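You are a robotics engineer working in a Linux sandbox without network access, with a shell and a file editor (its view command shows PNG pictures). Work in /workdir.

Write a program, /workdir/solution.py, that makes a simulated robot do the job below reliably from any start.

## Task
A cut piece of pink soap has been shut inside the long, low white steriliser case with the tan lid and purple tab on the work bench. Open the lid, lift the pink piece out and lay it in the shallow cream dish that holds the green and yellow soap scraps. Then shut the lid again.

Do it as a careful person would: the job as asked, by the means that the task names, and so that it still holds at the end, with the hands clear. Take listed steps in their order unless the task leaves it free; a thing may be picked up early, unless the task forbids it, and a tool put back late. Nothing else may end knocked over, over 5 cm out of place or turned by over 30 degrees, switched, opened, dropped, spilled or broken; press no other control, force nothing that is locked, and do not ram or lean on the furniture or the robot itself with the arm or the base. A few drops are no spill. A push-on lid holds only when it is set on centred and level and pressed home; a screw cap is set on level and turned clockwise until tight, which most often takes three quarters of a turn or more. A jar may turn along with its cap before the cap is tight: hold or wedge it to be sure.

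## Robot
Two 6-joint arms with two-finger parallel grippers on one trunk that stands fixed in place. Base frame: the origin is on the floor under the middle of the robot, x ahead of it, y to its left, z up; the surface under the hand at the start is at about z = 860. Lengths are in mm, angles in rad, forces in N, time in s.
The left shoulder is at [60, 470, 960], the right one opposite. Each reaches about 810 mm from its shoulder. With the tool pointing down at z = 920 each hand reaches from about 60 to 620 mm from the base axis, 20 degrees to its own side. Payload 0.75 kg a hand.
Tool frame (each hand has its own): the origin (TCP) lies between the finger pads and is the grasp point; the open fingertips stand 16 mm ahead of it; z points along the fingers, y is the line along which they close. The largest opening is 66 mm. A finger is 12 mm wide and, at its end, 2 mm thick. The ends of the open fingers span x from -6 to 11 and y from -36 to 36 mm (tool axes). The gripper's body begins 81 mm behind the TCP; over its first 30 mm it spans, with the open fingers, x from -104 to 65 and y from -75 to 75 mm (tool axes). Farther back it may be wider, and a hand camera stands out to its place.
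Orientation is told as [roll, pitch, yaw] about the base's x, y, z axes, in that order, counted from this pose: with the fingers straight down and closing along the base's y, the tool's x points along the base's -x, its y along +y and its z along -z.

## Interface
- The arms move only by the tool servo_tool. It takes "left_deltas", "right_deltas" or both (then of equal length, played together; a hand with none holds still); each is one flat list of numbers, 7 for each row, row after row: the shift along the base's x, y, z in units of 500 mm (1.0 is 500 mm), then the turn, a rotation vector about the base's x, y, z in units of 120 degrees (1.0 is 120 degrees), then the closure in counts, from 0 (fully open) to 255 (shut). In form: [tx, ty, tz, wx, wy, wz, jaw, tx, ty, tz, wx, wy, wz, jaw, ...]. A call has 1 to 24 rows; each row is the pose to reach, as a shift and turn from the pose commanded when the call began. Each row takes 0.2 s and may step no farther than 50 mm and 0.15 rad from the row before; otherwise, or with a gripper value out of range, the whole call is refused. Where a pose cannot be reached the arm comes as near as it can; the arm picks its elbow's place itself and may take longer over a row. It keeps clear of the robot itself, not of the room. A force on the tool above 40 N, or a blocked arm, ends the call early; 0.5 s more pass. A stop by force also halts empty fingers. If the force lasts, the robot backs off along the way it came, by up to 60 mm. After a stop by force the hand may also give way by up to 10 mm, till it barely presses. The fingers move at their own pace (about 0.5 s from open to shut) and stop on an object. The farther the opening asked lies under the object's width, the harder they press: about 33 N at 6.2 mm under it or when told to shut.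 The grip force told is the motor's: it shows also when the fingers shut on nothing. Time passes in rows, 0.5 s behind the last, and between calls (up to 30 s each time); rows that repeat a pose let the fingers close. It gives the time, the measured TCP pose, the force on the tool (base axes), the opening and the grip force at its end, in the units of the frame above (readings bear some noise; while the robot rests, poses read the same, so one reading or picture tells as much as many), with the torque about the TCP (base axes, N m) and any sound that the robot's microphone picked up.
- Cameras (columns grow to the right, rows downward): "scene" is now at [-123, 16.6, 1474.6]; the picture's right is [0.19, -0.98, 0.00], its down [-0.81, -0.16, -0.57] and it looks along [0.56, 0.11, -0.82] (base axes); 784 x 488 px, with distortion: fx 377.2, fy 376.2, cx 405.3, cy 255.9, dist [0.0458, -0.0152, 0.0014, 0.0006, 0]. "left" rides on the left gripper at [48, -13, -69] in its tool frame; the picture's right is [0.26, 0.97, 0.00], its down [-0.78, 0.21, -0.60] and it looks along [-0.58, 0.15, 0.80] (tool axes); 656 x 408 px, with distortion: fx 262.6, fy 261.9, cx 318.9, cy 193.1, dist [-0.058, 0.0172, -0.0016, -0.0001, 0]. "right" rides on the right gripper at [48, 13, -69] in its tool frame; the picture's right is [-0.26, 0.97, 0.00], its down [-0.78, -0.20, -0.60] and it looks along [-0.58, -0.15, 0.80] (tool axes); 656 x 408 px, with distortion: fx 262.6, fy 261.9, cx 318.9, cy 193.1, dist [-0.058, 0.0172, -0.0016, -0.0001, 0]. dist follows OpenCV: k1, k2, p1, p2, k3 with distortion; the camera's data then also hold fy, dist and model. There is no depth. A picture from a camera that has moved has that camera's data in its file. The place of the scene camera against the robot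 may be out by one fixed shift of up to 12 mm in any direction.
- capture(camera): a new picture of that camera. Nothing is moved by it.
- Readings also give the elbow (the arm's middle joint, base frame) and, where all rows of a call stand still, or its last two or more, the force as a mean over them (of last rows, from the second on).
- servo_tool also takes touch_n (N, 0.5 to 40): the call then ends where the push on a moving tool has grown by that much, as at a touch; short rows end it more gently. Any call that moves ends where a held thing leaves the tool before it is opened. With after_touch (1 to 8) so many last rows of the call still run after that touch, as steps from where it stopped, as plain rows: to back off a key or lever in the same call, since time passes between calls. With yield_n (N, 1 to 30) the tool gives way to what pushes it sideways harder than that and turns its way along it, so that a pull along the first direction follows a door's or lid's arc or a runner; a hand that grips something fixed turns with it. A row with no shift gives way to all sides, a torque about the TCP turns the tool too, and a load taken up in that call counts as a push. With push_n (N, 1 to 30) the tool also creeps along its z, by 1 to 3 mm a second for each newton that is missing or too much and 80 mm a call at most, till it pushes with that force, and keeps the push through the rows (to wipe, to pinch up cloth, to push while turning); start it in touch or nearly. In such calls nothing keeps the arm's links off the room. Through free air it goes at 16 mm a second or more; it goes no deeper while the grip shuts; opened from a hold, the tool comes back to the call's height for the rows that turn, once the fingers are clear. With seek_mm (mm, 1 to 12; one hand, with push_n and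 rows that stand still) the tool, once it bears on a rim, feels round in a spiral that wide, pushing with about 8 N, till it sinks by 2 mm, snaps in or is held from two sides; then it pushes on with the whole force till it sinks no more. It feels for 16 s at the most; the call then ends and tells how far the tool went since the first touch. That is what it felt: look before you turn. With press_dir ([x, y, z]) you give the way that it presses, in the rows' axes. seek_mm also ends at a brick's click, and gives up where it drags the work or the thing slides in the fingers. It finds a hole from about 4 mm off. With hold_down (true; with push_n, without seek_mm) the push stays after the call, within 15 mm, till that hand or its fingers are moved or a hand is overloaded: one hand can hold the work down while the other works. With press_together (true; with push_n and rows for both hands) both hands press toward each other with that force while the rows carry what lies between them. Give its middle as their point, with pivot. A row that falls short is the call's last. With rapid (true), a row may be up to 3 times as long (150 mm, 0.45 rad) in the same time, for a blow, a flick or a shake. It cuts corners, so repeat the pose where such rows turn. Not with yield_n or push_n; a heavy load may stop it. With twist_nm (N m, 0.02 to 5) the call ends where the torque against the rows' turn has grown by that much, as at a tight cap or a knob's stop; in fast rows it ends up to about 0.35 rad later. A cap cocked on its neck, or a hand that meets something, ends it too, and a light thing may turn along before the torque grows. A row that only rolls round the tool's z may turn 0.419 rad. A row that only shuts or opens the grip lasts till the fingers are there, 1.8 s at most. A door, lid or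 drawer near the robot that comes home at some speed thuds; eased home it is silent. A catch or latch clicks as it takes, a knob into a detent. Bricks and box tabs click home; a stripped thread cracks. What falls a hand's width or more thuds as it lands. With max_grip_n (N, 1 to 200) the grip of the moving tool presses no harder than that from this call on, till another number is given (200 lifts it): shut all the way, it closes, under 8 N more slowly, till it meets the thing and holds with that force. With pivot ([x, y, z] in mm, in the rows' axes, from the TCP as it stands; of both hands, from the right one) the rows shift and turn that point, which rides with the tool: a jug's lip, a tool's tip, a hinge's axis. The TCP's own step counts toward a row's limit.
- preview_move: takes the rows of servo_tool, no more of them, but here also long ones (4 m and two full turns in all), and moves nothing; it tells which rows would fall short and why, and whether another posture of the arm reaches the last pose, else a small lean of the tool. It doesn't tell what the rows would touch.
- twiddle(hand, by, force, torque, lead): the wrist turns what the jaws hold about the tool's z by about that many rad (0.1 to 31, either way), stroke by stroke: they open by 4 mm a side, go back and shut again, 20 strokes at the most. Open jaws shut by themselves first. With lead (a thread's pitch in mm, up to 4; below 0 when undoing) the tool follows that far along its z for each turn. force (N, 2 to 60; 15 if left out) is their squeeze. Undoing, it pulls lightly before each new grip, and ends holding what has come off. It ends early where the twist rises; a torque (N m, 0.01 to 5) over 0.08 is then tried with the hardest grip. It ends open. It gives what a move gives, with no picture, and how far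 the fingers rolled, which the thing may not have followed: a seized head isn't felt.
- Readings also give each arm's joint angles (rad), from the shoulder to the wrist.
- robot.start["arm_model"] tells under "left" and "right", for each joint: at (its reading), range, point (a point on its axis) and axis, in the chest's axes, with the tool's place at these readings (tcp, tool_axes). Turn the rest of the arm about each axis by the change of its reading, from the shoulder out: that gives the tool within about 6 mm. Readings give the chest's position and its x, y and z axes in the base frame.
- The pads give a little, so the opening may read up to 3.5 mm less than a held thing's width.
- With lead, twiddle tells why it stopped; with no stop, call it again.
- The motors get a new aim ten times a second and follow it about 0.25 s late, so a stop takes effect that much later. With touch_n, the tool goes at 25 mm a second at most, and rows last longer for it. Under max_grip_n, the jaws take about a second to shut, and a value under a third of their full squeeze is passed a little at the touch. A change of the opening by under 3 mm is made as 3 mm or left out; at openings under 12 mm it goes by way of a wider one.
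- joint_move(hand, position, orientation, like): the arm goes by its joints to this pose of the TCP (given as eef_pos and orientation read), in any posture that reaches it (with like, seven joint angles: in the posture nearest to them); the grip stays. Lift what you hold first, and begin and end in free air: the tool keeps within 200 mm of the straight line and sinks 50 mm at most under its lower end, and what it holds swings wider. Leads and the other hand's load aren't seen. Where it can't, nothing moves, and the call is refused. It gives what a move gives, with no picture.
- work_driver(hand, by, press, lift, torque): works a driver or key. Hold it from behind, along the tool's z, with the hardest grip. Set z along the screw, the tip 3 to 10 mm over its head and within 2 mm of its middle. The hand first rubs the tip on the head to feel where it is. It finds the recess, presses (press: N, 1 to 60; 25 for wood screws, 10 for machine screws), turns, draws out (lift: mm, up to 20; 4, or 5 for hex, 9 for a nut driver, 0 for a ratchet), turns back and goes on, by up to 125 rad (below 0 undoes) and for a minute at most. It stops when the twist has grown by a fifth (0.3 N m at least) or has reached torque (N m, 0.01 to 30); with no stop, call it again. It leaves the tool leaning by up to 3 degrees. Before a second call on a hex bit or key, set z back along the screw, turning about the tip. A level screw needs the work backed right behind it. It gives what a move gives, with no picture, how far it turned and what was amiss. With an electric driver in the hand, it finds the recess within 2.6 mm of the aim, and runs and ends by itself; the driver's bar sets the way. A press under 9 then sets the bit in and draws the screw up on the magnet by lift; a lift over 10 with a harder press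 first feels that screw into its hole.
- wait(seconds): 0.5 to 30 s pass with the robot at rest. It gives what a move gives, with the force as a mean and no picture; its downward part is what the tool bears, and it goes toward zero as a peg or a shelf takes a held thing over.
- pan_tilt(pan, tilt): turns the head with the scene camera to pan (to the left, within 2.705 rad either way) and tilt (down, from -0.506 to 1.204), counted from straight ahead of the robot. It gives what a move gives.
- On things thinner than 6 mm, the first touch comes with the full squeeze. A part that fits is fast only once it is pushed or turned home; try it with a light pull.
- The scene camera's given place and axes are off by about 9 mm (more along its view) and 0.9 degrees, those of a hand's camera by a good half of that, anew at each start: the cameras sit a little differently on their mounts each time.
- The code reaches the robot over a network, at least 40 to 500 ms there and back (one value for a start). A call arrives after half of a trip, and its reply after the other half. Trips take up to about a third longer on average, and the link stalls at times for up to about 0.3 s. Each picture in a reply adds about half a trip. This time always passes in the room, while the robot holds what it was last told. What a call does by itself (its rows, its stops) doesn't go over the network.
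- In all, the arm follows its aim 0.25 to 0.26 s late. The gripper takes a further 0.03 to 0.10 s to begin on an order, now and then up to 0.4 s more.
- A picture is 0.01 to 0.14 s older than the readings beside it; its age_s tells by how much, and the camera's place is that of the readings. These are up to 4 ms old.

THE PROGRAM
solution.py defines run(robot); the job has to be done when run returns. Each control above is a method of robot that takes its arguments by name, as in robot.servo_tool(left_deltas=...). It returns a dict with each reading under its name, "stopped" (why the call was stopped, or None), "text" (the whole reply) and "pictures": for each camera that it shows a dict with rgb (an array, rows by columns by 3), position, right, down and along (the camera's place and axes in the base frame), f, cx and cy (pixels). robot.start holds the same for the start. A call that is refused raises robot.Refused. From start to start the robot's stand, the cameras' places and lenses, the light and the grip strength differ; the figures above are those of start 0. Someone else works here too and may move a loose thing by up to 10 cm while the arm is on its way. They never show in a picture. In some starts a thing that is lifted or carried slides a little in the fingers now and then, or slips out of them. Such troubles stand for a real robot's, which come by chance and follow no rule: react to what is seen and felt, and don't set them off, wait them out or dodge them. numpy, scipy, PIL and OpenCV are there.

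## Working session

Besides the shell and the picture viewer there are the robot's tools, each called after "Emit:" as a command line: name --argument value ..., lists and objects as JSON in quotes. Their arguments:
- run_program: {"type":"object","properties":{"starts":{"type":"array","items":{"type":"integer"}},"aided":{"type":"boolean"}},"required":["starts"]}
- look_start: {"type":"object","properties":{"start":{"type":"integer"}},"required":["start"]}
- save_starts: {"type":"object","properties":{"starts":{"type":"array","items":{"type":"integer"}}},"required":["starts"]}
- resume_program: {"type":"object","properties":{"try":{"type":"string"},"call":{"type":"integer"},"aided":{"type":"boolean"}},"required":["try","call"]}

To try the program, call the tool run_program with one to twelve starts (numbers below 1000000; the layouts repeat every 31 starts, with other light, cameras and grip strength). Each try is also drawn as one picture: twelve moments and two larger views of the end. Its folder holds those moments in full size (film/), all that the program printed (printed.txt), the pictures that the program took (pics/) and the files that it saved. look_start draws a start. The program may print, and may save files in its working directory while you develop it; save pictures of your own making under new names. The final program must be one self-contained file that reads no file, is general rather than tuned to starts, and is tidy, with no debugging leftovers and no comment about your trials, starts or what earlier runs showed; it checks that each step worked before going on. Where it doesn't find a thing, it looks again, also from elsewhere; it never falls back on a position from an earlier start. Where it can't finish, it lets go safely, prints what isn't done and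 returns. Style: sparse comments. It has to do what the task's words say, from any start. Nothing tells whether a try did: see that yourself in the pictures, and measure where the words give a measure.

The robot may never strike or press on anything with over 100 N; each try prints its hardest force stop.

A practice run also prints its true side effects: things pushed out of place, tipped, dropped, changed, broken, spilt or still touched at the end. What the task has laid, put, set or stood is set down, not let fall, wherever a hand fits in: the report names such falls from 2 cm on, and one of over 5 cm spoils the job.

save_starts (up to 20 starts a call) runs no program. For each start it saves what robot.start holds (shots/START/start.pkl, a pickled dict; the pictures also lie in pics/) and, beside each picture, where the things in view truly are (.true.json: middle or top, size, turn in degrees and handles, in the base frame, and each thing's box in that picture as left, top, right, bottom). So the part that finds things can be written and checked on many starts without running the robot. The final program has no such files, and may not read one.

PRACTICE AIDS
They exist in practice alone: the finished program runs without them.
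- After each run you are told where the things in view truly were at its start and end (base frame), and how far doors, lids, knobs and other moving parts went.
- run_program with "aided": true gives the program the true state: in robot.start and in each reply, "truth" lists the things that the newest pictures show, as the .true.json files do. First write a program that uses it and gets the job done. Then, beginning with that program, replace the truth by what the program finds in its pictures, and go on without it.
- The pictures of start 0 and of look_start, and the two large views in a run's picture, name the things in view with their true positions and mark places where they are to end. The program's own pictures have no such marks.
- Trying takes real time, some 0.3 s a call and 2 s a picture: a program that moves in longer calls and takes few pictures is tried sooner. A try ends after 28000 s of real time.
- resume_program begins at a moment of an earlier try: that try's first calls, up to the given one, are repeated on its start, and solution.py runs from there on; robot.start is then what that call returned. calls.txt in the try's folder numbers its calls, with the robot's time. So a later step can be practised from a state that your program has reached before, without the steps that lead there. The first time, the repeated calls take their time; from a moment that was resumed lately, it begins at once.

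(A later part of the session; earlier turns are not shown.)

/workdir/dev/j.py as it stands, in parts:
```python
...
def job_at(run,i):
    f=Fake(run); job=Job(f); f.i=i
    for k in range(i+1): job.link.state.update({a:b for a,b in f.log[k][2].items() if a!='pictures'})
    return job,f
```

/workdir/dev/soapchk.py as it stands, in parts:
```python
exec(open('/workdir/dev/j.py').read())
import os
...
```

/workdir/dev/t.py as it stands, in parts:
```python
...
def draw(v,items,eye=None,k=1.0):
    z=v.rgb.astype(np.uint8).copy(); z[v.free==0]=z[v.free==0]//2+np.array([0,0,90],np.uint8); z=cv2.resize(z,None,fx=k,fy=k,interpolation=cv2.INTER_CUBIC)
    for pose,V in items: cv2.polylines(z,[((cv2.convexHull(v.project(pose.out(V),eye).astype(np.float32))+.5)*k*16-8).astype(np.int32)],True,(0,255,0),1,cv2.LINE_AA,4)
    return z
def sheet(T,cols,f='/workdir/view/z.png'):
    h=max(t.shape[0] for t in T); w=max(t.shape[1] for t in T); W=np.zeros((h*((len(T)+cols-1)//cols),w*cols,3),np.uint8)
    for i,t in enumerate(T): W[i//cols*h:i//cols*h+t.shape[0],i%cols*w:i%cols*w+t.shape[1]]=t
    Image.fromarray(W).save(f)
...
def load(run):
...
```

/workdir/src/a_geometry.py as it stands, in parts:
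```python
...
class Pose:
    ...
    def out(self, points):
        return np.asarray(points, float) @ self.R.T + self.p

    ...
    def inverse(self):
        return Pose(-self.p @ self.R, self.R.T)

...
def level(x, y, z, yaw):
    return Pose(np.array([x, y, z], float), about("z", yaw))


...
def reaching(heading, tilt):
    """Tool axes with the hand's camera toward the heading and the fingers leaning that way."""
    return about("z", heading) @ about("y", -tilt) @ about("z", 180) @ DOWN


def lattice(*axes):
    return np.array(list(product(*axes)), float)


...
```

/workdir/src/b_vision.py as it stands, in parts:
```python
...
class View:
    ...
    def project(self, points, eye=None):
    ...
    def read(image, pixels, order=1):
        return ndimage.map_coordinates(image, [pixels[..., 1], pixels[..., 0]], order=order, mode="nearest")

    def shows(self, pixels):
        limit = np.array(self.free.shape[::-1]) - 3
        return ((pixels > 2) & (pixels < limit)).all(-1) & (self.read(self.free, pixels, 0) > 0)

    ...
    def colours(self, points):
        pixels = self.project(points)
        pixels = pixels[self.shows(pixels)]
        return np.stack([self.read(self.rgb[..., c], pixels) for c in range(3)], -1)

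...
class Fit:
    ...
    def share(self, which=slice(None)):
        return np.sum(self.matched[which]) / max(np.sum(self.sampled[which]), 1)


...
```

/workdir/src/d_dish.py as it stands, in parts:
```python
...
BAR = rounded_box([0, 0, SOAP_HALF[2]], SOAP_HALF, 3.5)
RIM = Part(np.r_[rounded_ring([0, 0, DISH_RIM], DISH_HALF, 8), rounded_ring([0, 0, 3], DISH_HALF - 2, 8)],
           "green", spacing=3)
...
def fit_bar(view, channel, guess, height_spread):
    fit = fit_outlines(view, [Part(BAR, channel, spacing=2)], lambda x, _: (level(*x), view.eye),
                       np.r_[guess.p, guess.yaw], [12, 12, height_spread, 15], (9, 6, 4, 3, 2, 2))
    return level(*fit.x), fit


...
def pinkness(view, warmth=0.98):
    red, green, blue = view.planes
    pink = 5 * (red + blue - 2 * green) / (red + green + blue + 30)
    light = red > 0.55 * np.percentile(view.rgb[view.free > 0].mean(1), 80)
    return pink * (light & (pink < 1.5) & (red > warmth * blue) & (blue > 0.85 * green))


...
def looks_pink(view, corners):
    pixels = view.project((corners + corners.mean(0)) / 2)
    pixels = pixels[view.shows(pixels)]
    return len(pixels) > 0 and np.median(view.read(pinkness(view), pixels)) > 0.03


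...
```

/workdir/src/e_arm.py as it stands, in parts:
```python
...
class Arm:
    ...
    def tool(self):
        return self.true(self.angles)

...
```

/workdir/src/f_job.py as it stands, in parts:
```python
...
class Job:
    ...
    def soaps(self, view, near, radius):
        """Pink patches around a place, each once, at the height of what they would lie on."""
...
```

Emit:
run_program --starts '[24,3,4,5]' --aided true

```text
start 24: the program ran to its end; ended at 238 s after 124 calls; force stops 0; side effects: none; picture: runs/024_start24/film.png
truly, at the start (base frame, mm): uv steriliser lid middle [480.0, 100.0, 939.0], turned to -0.0 degrees (shut 0.0, open 105.0); soap scrap dish middle [420.0, -170.0, 867.0], turned 90.0 degrees; uv steriliser start button middle [407.0, 25.0, 934.0], slid to -0.0 (shut 0.0, open 3.0); uv steriliser box middle [466.0, 100.0, 897.0], turned -90.0 degrees; soap scrap middle [420.0, -170.0, 868.0], turned -93.0 degrees; soap scrap middle [417.0, -220.0, 868.0], turned -85.0 degrees; uv steriliser box cord middle [580.0, 75.0, 877.0]; rechargeable battery middle [620.0, -55.0, 870.0], turned -174.0 degrees; rechargeable battery middle [620.0, -100.0, 870.0], turned -177.0 degrees; battery tray middle [620.0, -100.0, 868.0], turned -90.0 degrees
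truly, at the end (base frame, mm): uv steriliser lid middle [480.0, 100.0, 939.0], turned to -0.0 degrees (shut 0.0, open 105.0); soap scrap middle [423.0, -123.0, 868.0], turned 89.0 degrees; soap scrap dish middle [421.0, -170.0, 867.0], turned 90.0 degrees; soap scrap middle [418.0, -220.0, 868.0], turned -85.0 degrees; soap scrap middle [421.0, -170.0, 868.0], turned -93.0 degrees; nine-volt battery middle [600.0, 460.0, 868.0], turned -100.0 degrees; spent battery box middle [600.0, -440.0, 882.0], turned -94.0 degrees; reading glasses middle [600.0, 300.0, 868.0], turned 98.0 degrees; uv steriliser box middle [466.0, 100.0, 897.0], turned -90.0 degrees; smoke detector test button middle [609.0, 609.0, 896.0], slid to -0.0 (shut 0.0, open 3.0); battery middle [590.0, -255.0, 867.0], turned 95.0 degrees
truly, parts that move: uv steriliser lid turns from 0 (shut) to 105 (open) degrees: -0 at the start, -0 to 80.6 on the way, -0 at the end; uv steriliser start button slides from 0 (shut) to 3 (open) mm: -0 at the start, -0 to -0 on the way, -0 at the end; smoke detector test button slides from 0 (shut) to 3 (open) mm: -0 at the start, -0 to -0 on the way, -0 at the end; bench inner left top drawer slides from 0 (shut) to 347 (open) mm: 0 at the start, 0 to 0 on the way, 0 at the end; ultrasonic cleaner start button slides from 0 (shut) to 3 (open) mm: -0 at the start, -0 to -0 on the way, -0 at the end; bench inner right top drawer slides from 0 (shut) to 347 (open) mm: 0 at the start, 0 to 0 on the way, 0 at the end; battery test button slides from 0 (shut) to 3 (open) mm: -0 at the start, -0 to -0 on the way, -0 at the end; bench inner left second drawer slides from 0 (shut) to 347 (open) mm: 0 at the start, 0 to 0 on the way, 0 at the end
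BELIEF open_lid case -33 -79
BELIEF take_soap soap 40 43
BELIEF lay_in_dish dish 43 -24
While trying to lay the pink soap in the dish: the hand's camera does not show the dish
BELIEF shut_lid case -40 -4

start 3: the program ran to its end; ended at 264 s after 133 calls; force stops 0; side effects: none; picture: runs/024_start3/film.png
truly, at the start (base frame, mm): uv steriliser lid middle [430.0, 100.0, 939.0], turned to -0.0 degrees (shut 0.0, open 105.0); soap scrap dish middle [370.0, -170.0, 867.0], turned 90.0 degrees; uv steriliser start button middle [357.0, 25.0, 934.0], slid to -0.0 (shut 0.0, open 3.0); uv steriliser box middle [416.0, 100.0, 897.0], turned -90.0 degrees; soap scrap middle [370.0, -170.0, 868.0], turned -93.0 degrees; soap scrap middle [367.0, -220.0, 868.0], turned -85.0 degrees; uv steriliser box cord middle [530.0, 75.0, 877.0]; rechargeable battery middle [570.0, -100.0, 870.0], turned -177.0 degrees; rechargeable battery middle [570.0, -55.0, 870.0], turned -174.0 degrees; rechargeable battery middle [570.0, -145.0, 870.0], turned -180.0 degrees; battery tray middle [570.0, -100.0, 868.0], turned -90.0 degrees; battery middle [540.0, -255.0, 867.0], turned 95.0 degrees; reading glasses middle [550.0, 300.0, 868.0], turned 98.0 degrees
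truly, at the end (base frame, mm): uv steriliser lid middle [430.0, 100.0, 939.0], turned to -0.0 degrees (shut 0.0, open 105.0); soap scrap middle [370.0, -123.0, 868.0], turned 89.0 degrees; soap scrap dish middle [370.0, -170.0, 867.0], turned 90.0 degrees; soap scrap middle [367.0, -220.0, 868.0], turned -85.0 degrees; spent battery box middle [550.0, -440.0, 882.0], turned -94.0 degrees; soap scrap middle [370.0, -170.0, 868.0], turned -93.0 degrees; nine-volt battery middle [550.0, 460.0, 868.0], turned -100.0 degrees; reading glasses middle [550.0, 300.0, 868.0], turned 98.0 degrees; battery middle [540.0, -255.0, 867.0], turned 95.0 degrees; smoke detector test button middle [559.0, 609.0, 896.0], slid to -0.0 (shut 0.0, open 3.0); uv steriliser box middle [416.0, 100.0, 897.0], turned -90.0 degrees; smoke detector middle [588.0, 604.0, 878.0], turned -100.0 degrees; smoke detector battery flap middle [608.0, 600.0, 899.0], turned to -0.0 degrees (shut 0.0, open 110.0); ultrasonic cleaner start button middle [675.0, 302.0, 980.0], slid to -0.0 (shut 0.0, open 3.0); uv steriliser start button middle [357.0, 25.0, 934.0], slid to -0.0 (shut 0.0, open 3.0); bench inner right top drawer middle [425.0, -390.0, 706.0], slid to 0.0 (shut 0.0, open 347.0)
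truly, parts that move: uv steriliser lid turns from 0 (shut) to 105 (open) degrees: -0 at the start, -0 to 85.3 on the way, -0 at the end; uv steriliser start button slides from 0 (shut) to 3 (open) mm: -0 at the start, -0 to -0 on the way, -0 at the end; smoke detector test button slides from 0 (shut) to 3 (open) mm: -0 at the start, -0 to -0 on the way, -0 at the end; ultrasonic cleaner start button slides from 0 (shut) to 3 (open) mm: -0 at the start, -0 to -0 on the way, -0 at the end; smoke detector battery flap turns from 0 (shut) to 110 (open) degrees: -0 at the start, -0 to -0 on the way, -0 at the end; bench inner right top drawer slides from 0 (shut) to 347 (open) mm: 0 at the start, 0 to 0 on the way, 0 at the end; bench inner left top drawer slides from 0 (shut) to 347 (open) mm: 0 at the start, 0 to 0 on the way, 0 at the end; battery test button slides from 0 (shut) to 3 (open) mm: -0 at the start, -0 to -0 on the way, -0 at the end
BELIEF open_lid case -26 68
BELIEF take_soap soap -46 -35
BELIEF lay_in_dish dish -54 -47
While trying to lay the pink soap in the dish: the hand's camera does not show the dish
BELIEF shut_lid case 80 45

start 4: the program ran to its end; ended at 696 s after 312 calls; force stops 0; side effects: none; picture: runs/024_start4/film.png
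truly, at the start (base frame, mm): uv steriliser lid middle [430.0, 50.0, 939.0], turned to -0.0 degrees (shut 0.0, open 105.0); soap scrap dish middle [370.0, -220.0, 867.0], turned 90.0 degrees; uv steriliser start button middle [357.0, -25.0, 934.0], slid to -0.0 (shut 0.0, open 3.0); uv steriliser box middle [416.0, 50.0, 897.0], turned -90.0 degrees; soap scrap middle [370.0, -220.0, 868.0], turned -93.0 degrees; soap scrap middle [367.0, -270.0, 868.0], turned -85.0 degrees; uv steriliser box cord middle [530.0, 25.0, 877.0]; rechargeable battery middle [570.0, -105.0, 870.0], turned -174.0 degrees; rechargeable battery middle [570.0, -150.0, 870.0], turned -177.0 degrees; battery tray middle [570.0, -150.0, 868.0], turned -90.0 degrees; rechargeable battery middle [570.0, -195.0, 870.0], turned -180.0 degrees; reading glasses middle [550.0, 250.0, 868.0], turned 98.0 degrees; battery middle [540.0, -305.0, 867.0], turned 95.0 degrees; link bracelet middle [610.0, 115.0, 865.0], turned 90.0 degrees
truly, at the end (base frame, mm): uv steriliser lid middle [430.0, 50.0, 939.0], turned to -0.0 degrees (shut 0.0, open 105.0); soap scrap middle [370.0, -174.0, 868.0], turned 89.0 degrees; soap scrap dish middle [370.0, -224.0, 867.0], turned 90.0 degrees; soap scrap middle [368.0, -272.0, 868.0], turned -85.0 degrees; soap scrap middle [370.0, -222.0, 868.0], turned -93.0 degrees; nine-volt battery middle [550.0, 410.0, 868.0], turned -100.0 degrees; spent battery box middle [550.0, -490.0, 882.0], turned -94.0 degrees; battery middle [540.0, -305.0, 867.0], turned 95.0 degrees; smoke detector test button middle [559.0, 559.0, 896.0], slid to -0.0 (shut 0.0, open 3.0); reading glasses middle [550.0, 250.0, 868.0], turned 98.0 degrees; smoke detector middle [588.0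, 554.0, 878.0], turned -100.0 degrees; smoke detector battery flap middle [608.0, 550.0, 899.0], turned to -0.0 degrees (shut 0.0, open 110.0); bench inner right top drawer middle [425.0, -440.0, 706.0], slid to 0.0 (shut 0.0, open 347.0); uv steriliser start button middle [357.0, -25.0, 934.0], slid to -0.0 (shut 0.0, open 3.0); rechargeable battery middle [570.0, -195.0, 870.0], turned -180.0 degrees; ultrasonic cleaner start button middle [675.0, 252.0, 980.0], slid to -0.0 (shut 0.0, open 3.0)
truly, parts that move: uv steriliser lid turns from 0 (shut) to 105 (open) degrees: -0 at the start, -0 to 80 on the way, -0 at the end; uv steriliser start button slides from 0 (shut) to 3 (open) mm: -0 at the start, -0 to -0 on the way, -0 at the end; smoke detector test button slides from 0 (shut) to 3 (open) mm: -0 at the start, -0 to -0 on the way, -0 at the end; smoke detector battery flap turns from 0 (shut) to 110 (open) degrees: -0 at the start, -0 to -0 on the way, -0 at the end; bench inner right top drawer slides from 0 (shut) to 347 (open) mm: 0 at the start, 0 to 0 on the way, 0 at the end; bench far left top drawer slides from 0 (shut) to 347 (open) mm: 0 at the start, 0 to 0 on the way, 0 at the end; ultrasonic cleaner start button slides from 0 (shut) to 3 (open) mm: -0 at the start, -0 to -0 on the way, -0 at the end; bench inner left top drawer slides from 0 (shut) to 347 (open) mm: 0 at the start, 0 to 0 on the way, 0 at the end
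BELIEF open_lid case 20 -62
BELIEF take_soap soap -43 -35
While trying to lay the pink soap in the dish: the soap is not where it was
BELIEF lay_in_dish dish -7 -77
While trying to lay the pink soap in the dish: the hand's camera does not show the dish
While trying to lay the pink soap in the dish: the soap is not where it was
While trying to lay the pink soap in the dish: the pink soap is not to be seen
While trying to lay the pink soap in the dish: the pink soap is not to be seen
While trying to lay the pink soap in the dish: the pink soap is not to be seen
While trying to lay the pink soap in the dish: the pink soap is not to be seen
While trying to lay the pink soap in the dish: the soap is not where it was
While trying to lay the pink soap in the dish: the pink soap is not to be seen
While trying to lay the pink soap in the dish: the pink soap is not to be seen
While trying to lay the pink soap in the dish: the soap is not where it was
BELIEF shut_lid case 11 67

start 5: the program ran to its end; ended at 241 s after 117 calls; force stops 0; side effects: none; picture: runs/024_start5/film.png
truly, at the start (base frame, mm): uv steriliser lid middle [480.0, 100.0, 939.0], turned to -0.0 degrees (shut 0.0, open 105.0); soap scrap dish middle [420.0, -170.0, 867.0], turned 90.0 degrees; uv steriliser start button middle [407.0, 25.0, 934.0], slid to -0.0 (shut 0.0, open 3.0); soap scrap middle [420.0, -170.0, 868.0], turned -93.0 degrees; uv steriliser box middle [466.0, 100.0, 897.0], turned -90.0 degrees; soap scrap middle [417.0, -220.0, 868.0], turned -85.0 degrees; uv steriliser box cord middle [580.0, 75.0, 877.0]
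truly, at the end (base frame, mm): uv steriliser lid middle [479.0, 100.0, 939.0], turned to -0.0 degrees (shut 0.0, open 105.0); soap scrap middle [419.0, -122.0, 868.0], turned 90.0 degrees; soap scrap dish middle [420.0, -170.0, 867.0], turned 90.0 degrees; soap scrap middle [418.0, -220.0, 868.0], turned -85.0 degrees; soap scrap middle [420.0, -170.0, 868.0], turned -93.0 degrees; spent battery box middle [600.0, -440.0, 882.0], turned -94.0 degrees; nine-volt battery middle [600.0, 460.0, 868.0], turned -100.0 degrees; uv steriliser box middle [466.0, 100.0, 897.0], turned -90.0 degrees; reading glasses middle [600.0, 300.0, 868.0], turned 98.0 degrees; battery middle [590.0, -255.0, 867.0], turned 95.0 degrees; smoke detector test button middle [609.0, 609.0, 896.0], slid to -0.0 (shut 0.0, open 3.0)
truly, parts that move: uv steriliser lid turns from 0 (shut) to 105 (open) degrees: -0 at the start, -0 to 79.3 on the way, -0 at the end; uv steriliser start button slides from 0 (shut) to 3 (open) mm: -0 at the start, -0 to -0 on the way, -0 at the end; smoke detector test button slides from 0 (shut) to 3 (open) mm: -0 at the start, -0 to -0 on the way, -0 at the end; bench inner left top drawer slides from 0 (shut) to 347 (open) mm: 0 at the start, 0 to 0 on the way, 0 at the end; ultrasonic cleaner start button slides from 0 (shut) to 3 (open) mm: -0 at the start, -0 to -0 on the way, -0 at the end; bench inner left second drawer slides from 0 (shut) to 347 (open) mm: 0 at the start, 0 to 0 on the way, 0 at the end; bench inner right top drawer slides from 0 (shut) to 347 (open) mm: 0 at the start, 0 to 0 on the way, 0 at the end; battery test button slides from 0 (shut) to 3 (open) mm: -0 at the start, -0 to -0 on the way, -0 at the end
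BELIEF open_lid case -13 -43
BELIEF take_soap soap -24 -94
BELIEF lay_in_dish dish -87 -5
While trying to lay the pink soap in the dish: the hand's camera does not show the dish
BELIEF shut_lid case 83 52
```

```bash
cd /workdir && cat dev/wrap.py | head -80; cat dev/j.py; grep -n -A42 "BELIEF lay_in_dish" runs/024_start4/trace.txt | cut -c1-170 | head -90
```

```text
import pickle, time, traceback
_run = run
def run(robot):
    np.set_printoptions(precision=1, suppress=True, linewidth=200)
    log = []; out = []
    def fmt(x):
        if isinstance(x, Case): return f'Case({fmt(x.pose)} lid {x.lid if x.lid is None else round(float(x.lid), 1)})'
        if isinstance(x, Dish): return f'Dish({fmt(x.pose)})'
        if isinstance(x, Pose): return f'{x.p} y{x.yaw:.1f} t{np.degrees(np.arccos(min(1, abs(x.R[2, 2])))):.1f}'
        if isinstance(x, tuple): return ' '.join(fmt(y) for y in x)
        if isinstance(x, (View, Fit)): return '' if isinstance(x, View) else f'share {x.share():.2f} {x.matched}'
        return str(x)
    def say(*a): out.append(f'[{len(log)} {log[-1][2].get("time", "") if log else ""}] ' + ' '.join(fmt(x) for x in a))
    class Spy:
        start = robot.start; Refused = robot.Refused
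        def __getattr__(s, name):
            def f(**kw):
                r = getattr(robot, name)(**kw); d = {k: v for k, v in r.items() if k not in ('pictures',)}
                d['pictures'] = {c: {k: (cv2.imencode('.png', np.asarray(v, np.uint8))[1] if k == 'rgb' else v) for k, v in p.items()} for c, p in (r.get('pictures') or {}).items()}
                log.append((name, kw, d))
                ex = [k for k in r['text'].split('\n') if k and not k.startswith(('left_', 'right_', 'chest', 'head', 'time')) and 'joints allow' not in k and 'stops so far' not in k]
                if name == 'servo_tool' and (ex or r['stopped']): say('TEXT', r['stopped'], ex)
                for t in r.get('truth', []) if name == 'capture' else []:
                    if t['name'] in ('uv steriliser box', 'uv steriliser lid', 'soap scrap dish') or (t['name'] == 'soap scrap' and t['centre'][1] > -150):
                        key = (t['name'], str(t['centre']), t.get('yaw'), t.get('tilt'))
                        if key not in seen: seen.add(key); say('   TRUE', *key)
                return r
            return f
    seen = set(); vis = []
    def enc(x):
        if isinstance(x, View): return ('View', x.index, enc(x.eye), enc(x.tool), cv2.imencode('.png', x.free)[1])
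        if isinstance(x, Pose): return ('Pose', x.p.copy(), x.R.copy())
        if isinstance(x, Case): return ('Case', enc(x.pose), x.lid)
        if isinstance(x, Dish): return ('Dish', enc(x.pose), {k: enc(v) for k, v in x.scraps.items()})
        if isinstance(x, Fit): return ('Fit', x.x, x.matched, x.sampled)
        if isinstance(x, tuple): return ('tuple',) + tuple(enc(y) for y in x)
        return x
    picture = Link.picture
    def pic(s, camera):
        v = picture(s, camera); v.index = len(log) - 1; return v
    Link.picture = pic
    g = globals()
    def trace(name):
        f = g[name]
        def w(*a, **k):
            e = enc(a); r = f(*a, **k)
            if name != 'fit_bar' or a[1] == 'pink': say(' ', name, r); vis.append((name, e, enc(r)))
            return r
        g[name] = w
    for n in ('find_case', 'track_tab', 'track_well', 'find_dish', 'track_dish', 'track_held', 'fit_bar'): trace(n)
    def method(name, after):
        f = getattr(Job, name)
        def w(s, *a, **k):
            if name == 'see_soap': vis.append((name, enc((a[0], a[1], s.case, s.dish)), None))
            r = f(s, *a, **k); say(name, *after(s, r, *a)); return r
        setattr(Job, name, w)
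    method('see_soap', lambda s, r, *a: (r, s.soap))
    method('soap_grasp', lambda s, r, *a: (r, 'room %.1f %.1f' % (s.room(r[0].out(BODY)).min(), s.room(r[0].out(fingers(46))).min())))
    method('take_tab', lambda s, r, arm: (arm.tool.p - tab_grasp(s.case).p, arm.gap))
    method('calibrate', lambda s, r, arm, thing: (arm.side, np.degrees(arm.offsets), 'shift', arm.tool.p - arm.read_tool.p, 'lean', np.degrees(spin_between(arm.read_tool.R, arm.tool.R))))
    method('swing_lid', lambda s, r, *a: (s.case,))
    method('take_soap', lambda s, r, arm: (s.held, arm.gap))
    method('release', lambda s, r, arm, pose: (pose, 'soap', s.soap))
    fo = Arm.follow
    def follow(s, course):
        r = fo(s, course); t = s.true(course[-1])
        say('      move', s.side[0], len(course), t.p, 'miss', s.tool.p - t.p, 'push', s.pushed()[:3] / s.GIVE, 'q3 %.2f' % s.angles[2]); return r
    Arm.follow = follow
    try:
        _run(Spy())
    except Exception:
        traceback.print_exc()
    finally:
        start = dict(robot.start); start.pop('truth', None)
        pickle.dump((start, log, vis), open('log.pkl', 'wb')); open('trace.txt', 'w').write('\n'.join(out) + '\n')
exec(open('/workdir/dev/t.py').read())
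exec(open('/workdir/src/f_job.py').read())
def unpack(d):
    d=dict(d); d['pictures']={c:{**p,'rgb':cv2.imdecode(p['rgb'],-1)} for c,p in d['pictures'].items()}; return d
class Fake:
    Refused=Exception
    def __init__(s,run):
        s.start,s.log,s.vis=pickle.load(open(f'/workdir/runs/{run}/log.pkl','rb')); s.i=0
    def capture(s,camera): return unpack(s.log[s.i][2])
def job_at(run,i):
    f=Fake(run); job=Job(f); f.i=i
    for k in range(i+1): job.link.state.update({a:b for a,b in f.log[k][2].items() if a!='pictures'})
    return job,f
```

```bash
cd /workdir && cat dev/t.py; grep -n -E "find_dish|track_dish|see_soap|TRUE soap scrap \[|take_soap|release" runs/024_start4/trace.txt | cut -c1-170 | head -80
```

```text
import glob, pickle, json, sys, time
exec(''.join(open(f).read() for f in sorted(glob.glob('/workdir/src/[a-e]_*.py'))))
from PIL import Image
np.set_printoptions(precision=1,suppress=True,linewidth=200)
def tool_of(r,h): return Pose(np.array(r[h+'_eef_pos'],float),Rotation.from_euler('xyz',r[h+'_orientation']).as_matrix()@DOWN)
def handview(pic,st,h,mount=None):
    v=View(pic); t=tool_of(st,h); q=1
    if mount is None: mount,q=calibrate_mount(v,t,st[h+'_finger_gap'])
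    v.tool=t; v.eye=t@mount; mask_fingers(v,mount,st[h+'_finger_gap']); return v,mount,q
def draw(v,items,eye=None,k=1.0):
    z=v.rgb.astype(np.uint8).copy(); z[v.free==0]=z[v.free==0]//2+np.array([0,0,90],np.uint8); z=cv2.resize(z,None,fx=k,fy=k,interpolation=cv2.INTER_CUBIC)
    for pose,V in items: cv2.polylines(z,[((cv2.convexHull(v.project(pose.out(V),eye).astype(np.float32))+.5)*k*16-8).astype(np.int32)],True,(0,255,0),1,cv2.LINE_AA,4)
    return z
def sheet(T,cols,f='/workdir/view/z.png'):
    h=max(t.shape[0] for t in T); w=max(t.shape[1] for t in T); W=np.zeros((h*((len(T)+cols-1)//cols),w*cols,3),np.uint8)
    for i,t in enumerate(T): W[i//cols*h:i//cols*h+t.shape[0],i%cols*w:i%cols*w+t.shape[1]]=t
    Image.fromarray(W).save(f)
def truth(s,name):
    return [x for x in json.load(open(f'/workdir/shots/{s}/pics/000_scene.true.json'))['things'] if x['name']==name]
def load(run):
    start,log,vis=pickle.load(open(f'/workdir/runs/{run}/log.pkl','rb'))
    def dec(x):
        if not isinstance(x,tuple): return x
        k=x[0]
        if k=='View':
            (cam,p),=log[x[1]][2]['pictures'].items(); v=View({**p,'rgb':cv2.imdecode(p['rgb'],-1)}); v.eye=dec(x[2]); v.tool=dec(x[3]); v.free=cv2.imdecode(x[4],-1); v.index=x[1]; v.cam=cam; return v
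        if k=='Pose': return Pose(x[1],x[2])
        if k=='Case': return Case(dec(x[1]),x[2])
        if k=='Dish': return Dish(dec(x[1]),{a:dec(b) for a,b in x[2].items()})
        if k=='Fit': return Fit(*x[1:])
        return tuple(dec(y) for y in x[1:])
    return log,vis,dec
6:[3 ]   find_dish Dish([ 348.6 -193.7  867.3] y91.2 t0.0)
34:[28 ]    TRUE soap scrap [430.0, 50.0, 883.0] 90.0 0
39:[29 ] see_soap True [429.6  51.5 876.4] y-179.9 t0.0
44:[32 ] see_soap True [428.9  50.6 876.9] y179.8 t0.0
50:[36 86.8] take_soap [-4.5  0.  18.7] y-0.1 t14.1 29.5
51:[37 ]    TRUE soap scrap [431.0, 50.0, 952.0] 90.0 10
53:[39 ]    TRUE soap scrap [280.0, 7.0, 901.0] 90.0 1
57:[42 99.9] release [279.8  10.2 879.2] y-0.0 t14.1 soap [280.6  10.1 861. ] y-0.0 t0.4
60:[46 ]    TRUE soap scrap [281.0, 9.0, 865.0] 90.0 0
61:[46 ]   find_dish None
63:[48 ]   find_dish None
65:[50 ]   find_dish Dish([ 362.2 -222.   853.9] y89.0 t0.0)
67:[52 ]   find_dish Dish([ 366.9 -218.4  858.5] y89.6 t0.0)
69:[54 ]   find_dish Dish([ 366.4 -217.1  858.1] y90.2 t0.0)
72:[56 ]   find_dish Dish([ 366.7 -221.2  858.8] y89.5 t0.0)
76:[58 ] see_soap True [277.2   6.6 861.7] y-0.3 t0.0
80:[61 ] see_soap False [234.3 -28.1 861.7] y-3.1 t0.0
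84:[66 ] see_soap False [234.3 -28.1 861.7] y-3.1 t0.0
90:[70 ] see_soap True [276.6   7.4 864.3] y-0.4 t0.0
95:[73 ] see_soap True [276.8   7.1 863. ] y-0.4 t0.0
100:[77 173.4] take_soap [ 3.2  0.  17. ] y-0.1 t9.6 29.3
104:[80 ]   track_dish None
107:[82 ]   find_dish None
108:[83 ]   find_dish Dish([ 349.3 -194.3  867.1] y91.3 t0.0)
111:[85 ]   find_dish None
112:[86 ]   find_dish Dish([ 357.7 -196.7  864.4] y91.1 t0.0)
115:[88 ]   find_dish None
116:[89 ]   find_dish Dish([ 357.7 -196.8  863.8] y91.2 t0.0)
121:[96 ] see_soap False [ 307.4 -194.9  868.2] y0.1 t16.9
125:[100 ] see_soap False [ 307.4 -194.9  868.2] y0.1 t16.9
127:[101 ] see_soap False [ 307.4 -194.9  868.2] y0.1 t16.9
132:[104 ] see_soap False [ 307.4 -194.9  868.2] y0.1 t16.9
136:[107 ] see_soap False [ 307.4 -194.9  868.2] y0.1 t16.9
139:[109 ] see_soap False [ 307.4 -194.9  868.2] y0.1 t16.9
143:[111 ] see_soap True [ 303.6 -197.6  863.2] y173.0 t0.0
144:[111 ]   track_dish Dish([ 364.4 -222.5  853.3] y89.6 t0.0)
149:[114 ] see_soap True [ 305.4 -195.   861.1] y0.4 t0.0
153:[117 264.4] take_soap [ 3.8  0.  24.8] y0.1 t10.1 29.5
155:[120 ]    TRUE soap scrap [277.0, -106.0, 897.0] 91.0 42
159:[124 278.8] release [ 266.9 -100.5  878.8] y6.3 t38.8 soap [ 274.5 -115.4  871.2] y-0.1 t37.9
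161:[127 ]    TRUE soap scrap [279.0, -109.0, 865.0] 100.0 0
163:[127 ] see_soap False [ 274.5 -115.4  871.2] y-0.1 t37.9
168:[131 ] see_soap False [ 274.5 -115.4  871.2] y-0.1 t37.9
172:[134 ] see_soap False [ 274.5 -115.4  871.2] y-0.1 t37.9
175:[136 ] see_soap False [ 274.5 -115.4  871.2] y-0.1 t37.9
179:[138 ] see_soap True [ 273.7 -111.5  861.2] y9.9 t0.0
183:[141 ] see_soap False [ 273.7 -111.5  861.2] y9.9 t0.0
187:[146 ] see_soap False [ 273.7 -111.5  861.2] y9.9 t0.0
192:[150 ] see_soap False [ 273.7 -111.5  861.2] y9.9 t0.0
196:[153 ] see_soap False [ 273.7 -111.5  861.2] y9.9 t0.0
200:[155 ] see_soap False [ 273.7 -111.5  861.2] y9.9 t0.0
203:[157 ] see_soap False [ 273.7 -111.5  861.2] y9.9 t0.0
206:[159 ] see_soap False [ 273.7 -111.5  861.2] y9.9 t0.0
210:[162 ] see_soap False [ 273.7 -111.5  861.2] y9.9 t0.0
214:[166 ] see_soap False [ 273.7 -111.5  861.2] y9.9 t0.0
219:[169 ] see_soap False [ 273.7 -111.5  861.2] y9.9 t0.0
223:[172 ] see_soap False [ 273.7 -111.5  861.2] y9.9 t0.0
226:[174 ] see_soap False [ 273.7 -111.5  861.2] y9.9 t0.0
229:[176 ] see_soap False [ 273.7 -111.5  861.2] y9.9 t0.0
232:[178 ] see_soap False [ 273.7 -111.5  861.2] y9.9 t0.0
236:[181 ] see_soap False [ 273.7 -111.5  861.2] y9.9 t0.0
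241:[185 ] see_soap False [ 273.7 -111.5  861.2] y9.9 t0.0
245:[188 ] see_soap False [ 273.7 -111.5  861.2] y9.9 t0.0
248:[190 ] see_soap False [ 273.7 -111.5  861.2] y9.9 t0.0
251:[192 ] see_soap False [ 273.7 -111.5  861.2] y9.9 t0.0
254:[194 ] see_soap False [ 273.7 -111.5  861.2] y9.9 t0.0
258:[197 ] see_soap False [ 273.7 -111.5  861.2] y9.9 t0.0
263:[201 ] see_soap False [ 273.7 -111.5  861.2] y9.9 t0.0
266:[202 ] see_soap False [ 273.7 -111.5  861.2] y9.9 t0.0
269:[203 ] see_soap False [ 273.7 -111.5  861.2] y9.9 t0.0
273:[206 ] see_soap False [ 273.7 -111.5  861.2] y9.9 t0.0
276:[208 ] see_soap False [ 273.7 -111.5  861.2] y9.9 t0.0
279:[210 ] see_soap False [ 273.7 -111.5  861.2] y9.9 t0.0
282:[212 ] see_soap False [ 273.7 -111.5  861.2] y9.9 t0.0
286:[215 ] see_soap True [ 275.9 -111.5  865.5] y9.8 t0.0
290:[218 ] see_soap False [ 275.9 -111.5  865.5] y9.8 t0.0
294:[223 ] see_soap False [ 275.9 -111.5  865.5] y9.8 t0.0
299:[227 ] see_soap False [ 275.9 -111.5  865.5] y9.8 t0.0
302:[228 ] see_soap False [ 275.9 -111.5  865.5] y9.8 t0.0
306:[231 ] see_soap False [ 275.9 -111.5  865.5] y9.8 t0.0
```

```bash
cd /workdir && cat > /tmp/q.py <<'E'
exec(open('/workdir/dev/j.py').read())
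run='024_start4'
log,vis,dec=load(run); job,f=job_at(run,0); ims=[]; im2=[]
for name,a,r in vis:
    if name=='see_soap':
        view,near,job.case,job.dish=dec(a)
        if view.index+1 in (61,66,127,141):
            p=pinkness(view); ims.append(draw(view,[])); ims.append(np.repeat((p.clip(0,.6)*400).astype(np.uint8)[...,None],3,2))
            print(view.index, [(b.p, round(b.yaw)) for b in job.soaps(view,near,160)])
            for b in job.soaps(view,near,160)+[level(*near.p,near.yaw)]:
                bar,fit=fit_bar(view,'pink',b,5.0); print('   ',bar.p,fit.share(),fit.matched,looks_pink(view,bar.out(BAR)))
    if name in('find_dish','track_dish'):
        view=dec(a)[0]
        if view.index+1 in (80,82,85,88): im2.append(draw(view,[]))
sheet(ims+im2,3+1)
E
python3 /tmp/q.py
```

```text
60 []
    [235.8 -30.3 863.5] 0.20121951219512196 [33] False
65 []
    [228.3 -27.5 862.5] 0.3235294117647059 [33] False
126 []
    [ 276.4 -111.7  869.4] 0.981651376146789 [107] False
140 []
    [ 275.4 -111.4  863.7] 0.968944099378882 [156] False
```

View /workdir/view/z.png

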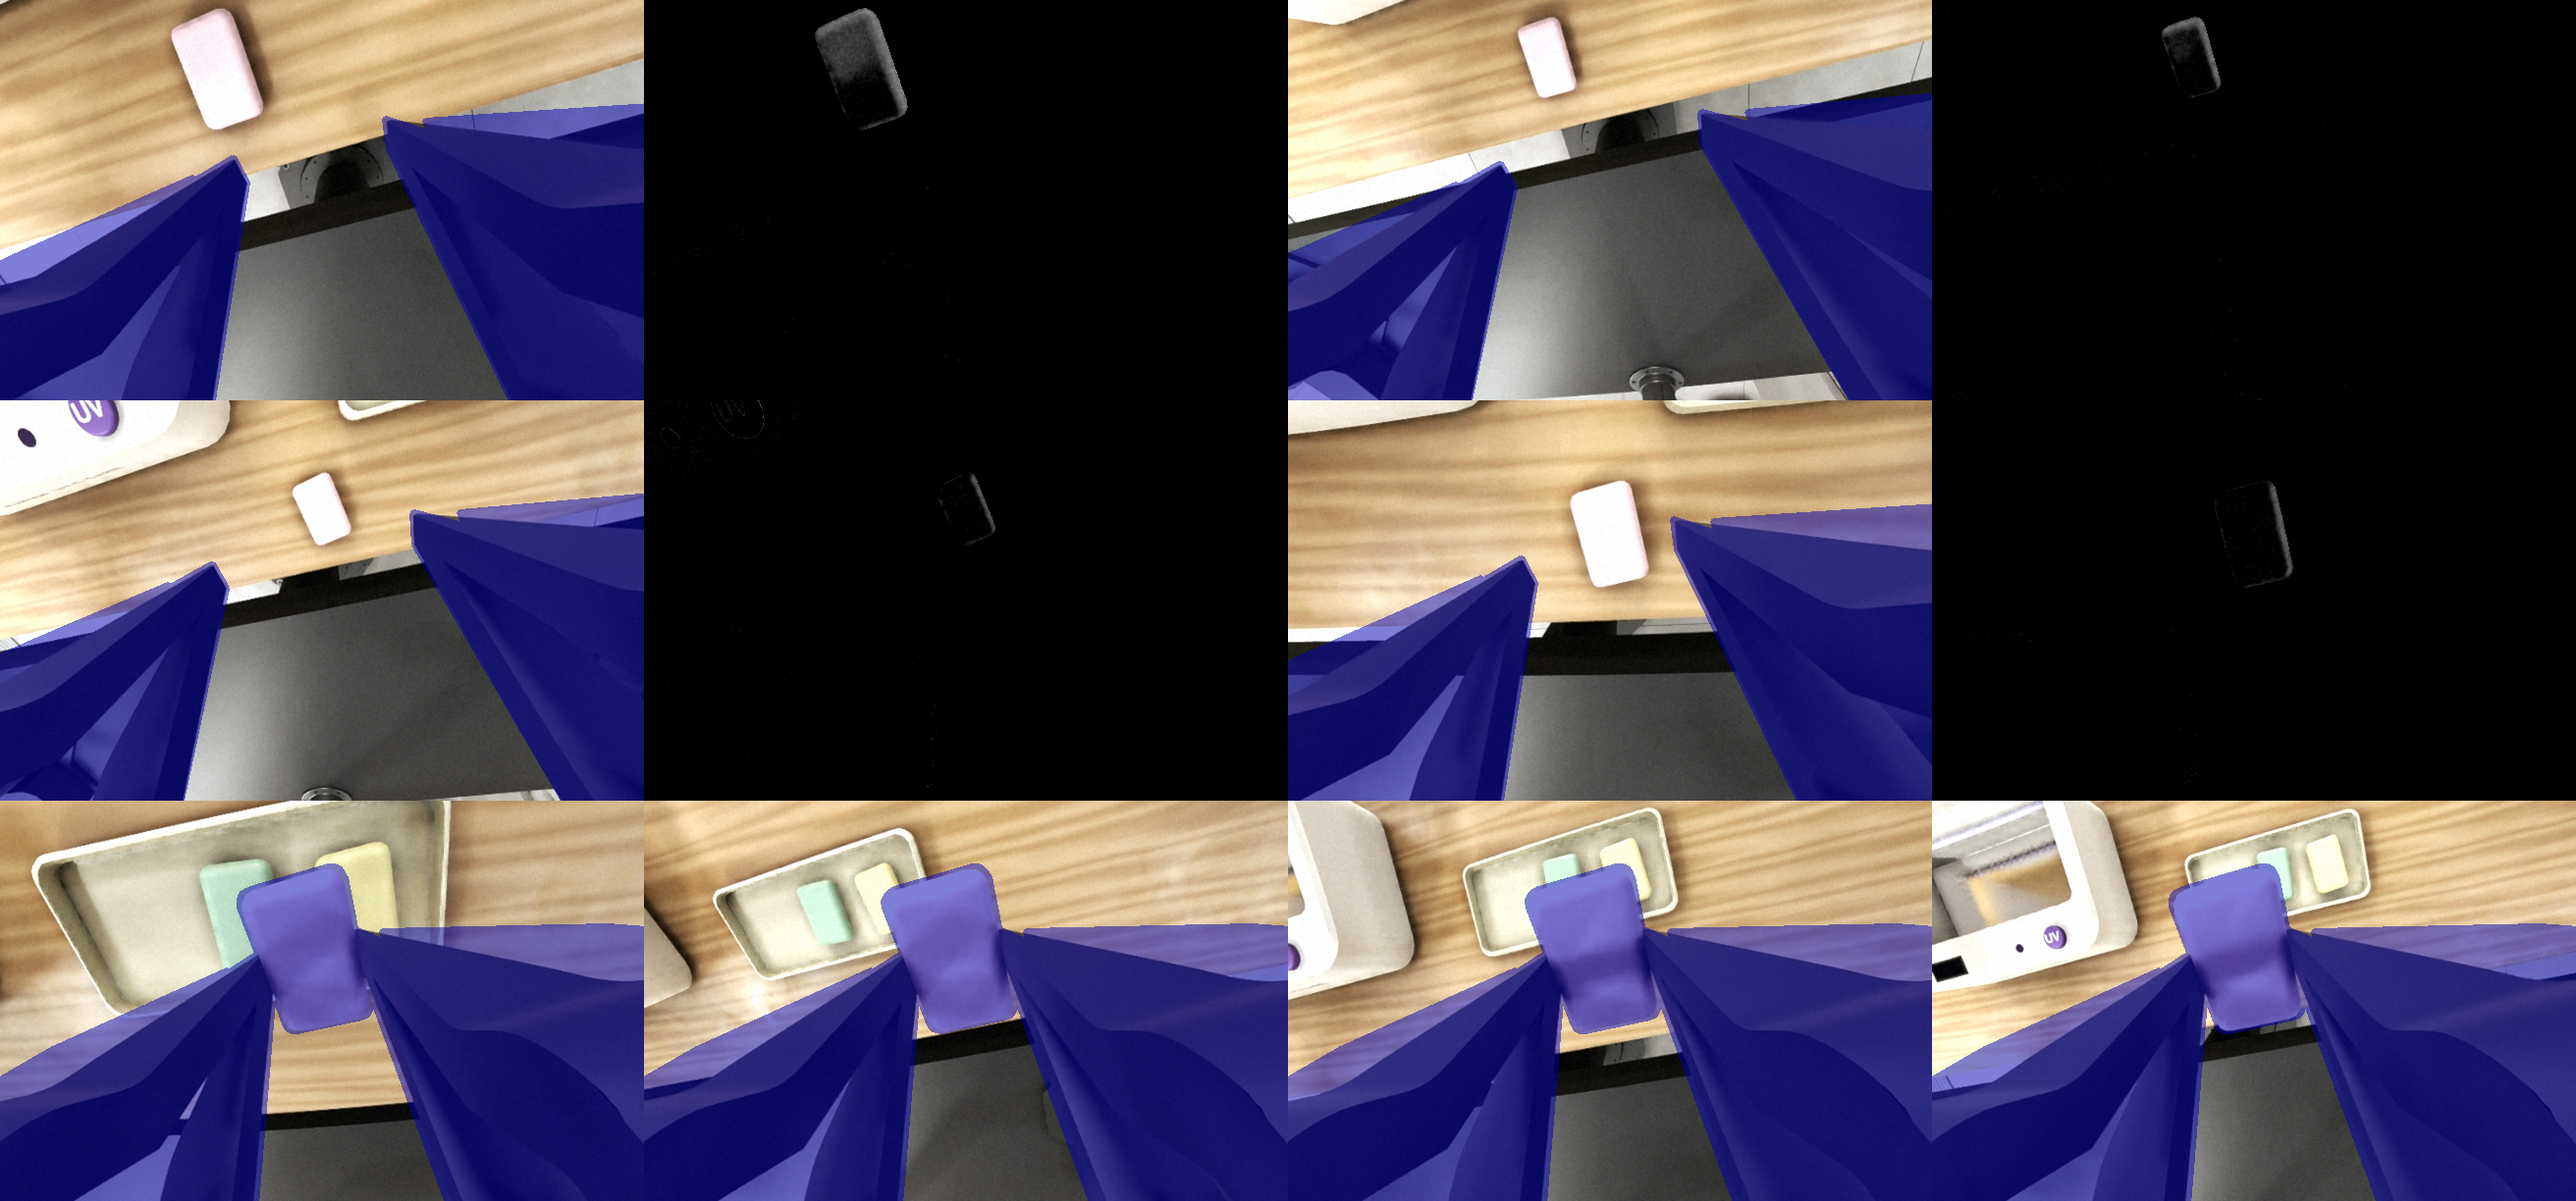

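```bash
cd /workdir && cat > /tmp/q.py <<'E'
exec(open('/workdir/dev/j.py').read())
import os
for run in sorted(os.listdir('runs')):
    if not run.startswith(('017','018','022','024')): continue
    log,vis,dec=load(run); out=[]; last=None
    for name,a,r in vis:
        if name=='fit_bar':
            bar,fit=dec(r)
            if fit.share()>.9 and a[1][1]!=last:
                view=dec(a[1]); last=view.index
                c=np.median(view.colours(bar.out((BAR+BAR.mean(0))/2)),0); out.append('%d,%d,%d'%tuple(c))
        if len(out)>=6: break
    print(run,' | '.join(out))
run='024_start4'
log,vis,dec=load(run)
for name,a,r in vis:
    if name=='find_dish' and dec(a)[0].index+1==82: view=dec(a)[0]
mount=view.tool.inverse()@view.eye
dish=level(370,-220,860,90); res=[]
for st in product((-80,-50,-20,10,40),range(-140,141,20),(150,180,210),(0,10,20,30)):
    ok=[]
    for e in product((-25,0,25),repeat=2):
        eye=Pose(dish.p+np.array(st[:3])+[*e,0],reaching(0,st[3]))@mount
        ok.append(min(view.shows(view.project(dish.out(lattice(np.linspace(-68,18,8),(-26,0,26),[10])),eye)).mean(),1.2*view.shows(view.project(dish.out(RIM.corners),eye)).mean()))
    res.append((np.mean(ok),st))
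for r in sorted(res,reverse=True)[:25]: print(r)
print([r for r in sorted(res,reverse=True) if r[1][1]>0][:5])
E
python3 /tmp/q.py
```

```text
017_start10 170,140,138 | 164,135,132 | 207,181,183 | 210,183,185 | 246,224,225
017_start11 193,155,156 | 195,156,157 | 223,178,177 | 219,175,173 | 252,210,206
017_start7 175,142,147 | 173,140,143 | 216,182,182 | 223,186,186 | 250,219,220
017_start9 207,166,163 | 197,158,156 | 201,175,176 | 221,192,193 | 221,199,205
018_start12 192,160,160 | 175,145,146 | 254,225,225 | 236,200,199 | 254,236,236
018_start13 182,159,160 | 173,152,154 | 236,211,213 | 208,184,186 | 247,236,240
018_start14 146,117,118 | 145,117,118 | 197,162,161 | 205,169,168 | 223,188,185
018_start15 165,139,145 | 169,143,150 | 186,156,158 | 201,168,171 | 199,170,171
018_start16 210,180,185 | 208,177,182 | 216,189,190 | 219,189,190 | 247,220,219
018_start17 215,181,184 | 188,158,161 | 206,178,183 | 214,184,189 | 235,210,215
022_start1038 166,127,125 | 175,133,130 | 221,183,181 | 196,160,159 | 228,194,191
022_start137 201,161,158 | 190,150,147 | 199,171,170 | 231,197,197 | 227,200,201
022_start34 194,163,158 | 200,168,162 | 201,170,168 | 214,181,178 | 203,177,177
022_start35 176,141,138 | 175,139,137 | 214,175,174 | 209,171,169 | 248,221,221
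022_start36 178,158,170 | 181,159,172 | 177,160,172 | 208,188,203 | 232,213,230
022_start5039 134,102,106 | 137,105,109 | 188,153,154 | 198,161,164 | 253,224,222
024_start24 198,171,179 | 213,184,194 | 211,184,195 | 218,188,199 | 239,213,224 | 197,175,185
024_start3 201,165,166 | 181,147,148 | 207,181,184 | 199,175,179 | 207,181,185 | 212,188,191
024_start4 212,181,183 | 224,191,192 | 253,237,247 | 254,245,250 | 254,245,248 | 241,227,235
024_start5 185,156,158 | 184,156,158 | 208,180,178 | 218,188,186 | 227,201,200 | 254,227,226
(np.float64(0.9145502645502646), (-80, -140, 180, 20))
(np.float64(0.9075396825396825), (-50, -140, 210, 10))
(np.float64(0.898148148148148), (-80, -140, 150, 30))
(np.float64(0.898015873015873), (-80, -140, 210, 20))
(np.float64(0.8978835978835978), (-50, -140, 180, 10))
(np.float64(0.8916666666666665), (-20, -140, 210, 0))
(np.float64(0.8788359788359787), (-20, -140, 180, 0))
(np.float64(0.876984126984127), (-50, -140, 150, 20))
(np.float64(0.857936507936508), (10, -140, 180, 0))
(np.float64(0.8556878306878306), (-20, -140, 180, 10))
(np.float64(0.8523809523809524), (40, 140, 210, 0))
(np.float64(0.8522486772486773), (-80, -140, 150, 20))
(np.float64(0.8509259259259259), (-50, -140, 180, 20))
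(np.float64(0.8506613756613757), (-20, -140, 150, 10))
(np.float64(0.8496031746031746), (-80, -120, 180, 20))
(np.float64(0.8486772486772487), (-20, -140, 210, 10))
(np.float64(0.8473544973544974), (-20, 140, 210, 20))
(np.float64(0.8465608465608465), (-50, 140, 210, 30))
(np.float64(0.8447089947089947), (10, 140, 210, 10))
(np.float64(0.8419312169312171), (10, -140, 210, 0))
(np.float64(0.8414021164021164), (-80, -140, 180, 30))
(np.float64(0.8410052910052909), (-80, 140, 210, 30))
(np.float64(0.8335978835978836), (10, -140, 150, 0))
(np.float64(0.8305555555555554), (-50, -120, 210, 10))
(np.float64(0.8289682539682539), (-50, -140, 150, 10))
[(np.float64(0.8523809523809524), (40, 140, 210, 0)), (np.float64(0.8473544973544974), (-20, 140, 210, 20)), (np.float64(0.8465608465608465), (-50, 140, 210, 30)), (np.float64(0.8447089947089947), (10, 140, 210, 10)), (np.float64(0.8410052910052909), (-80, 140, 210, 30))]
```

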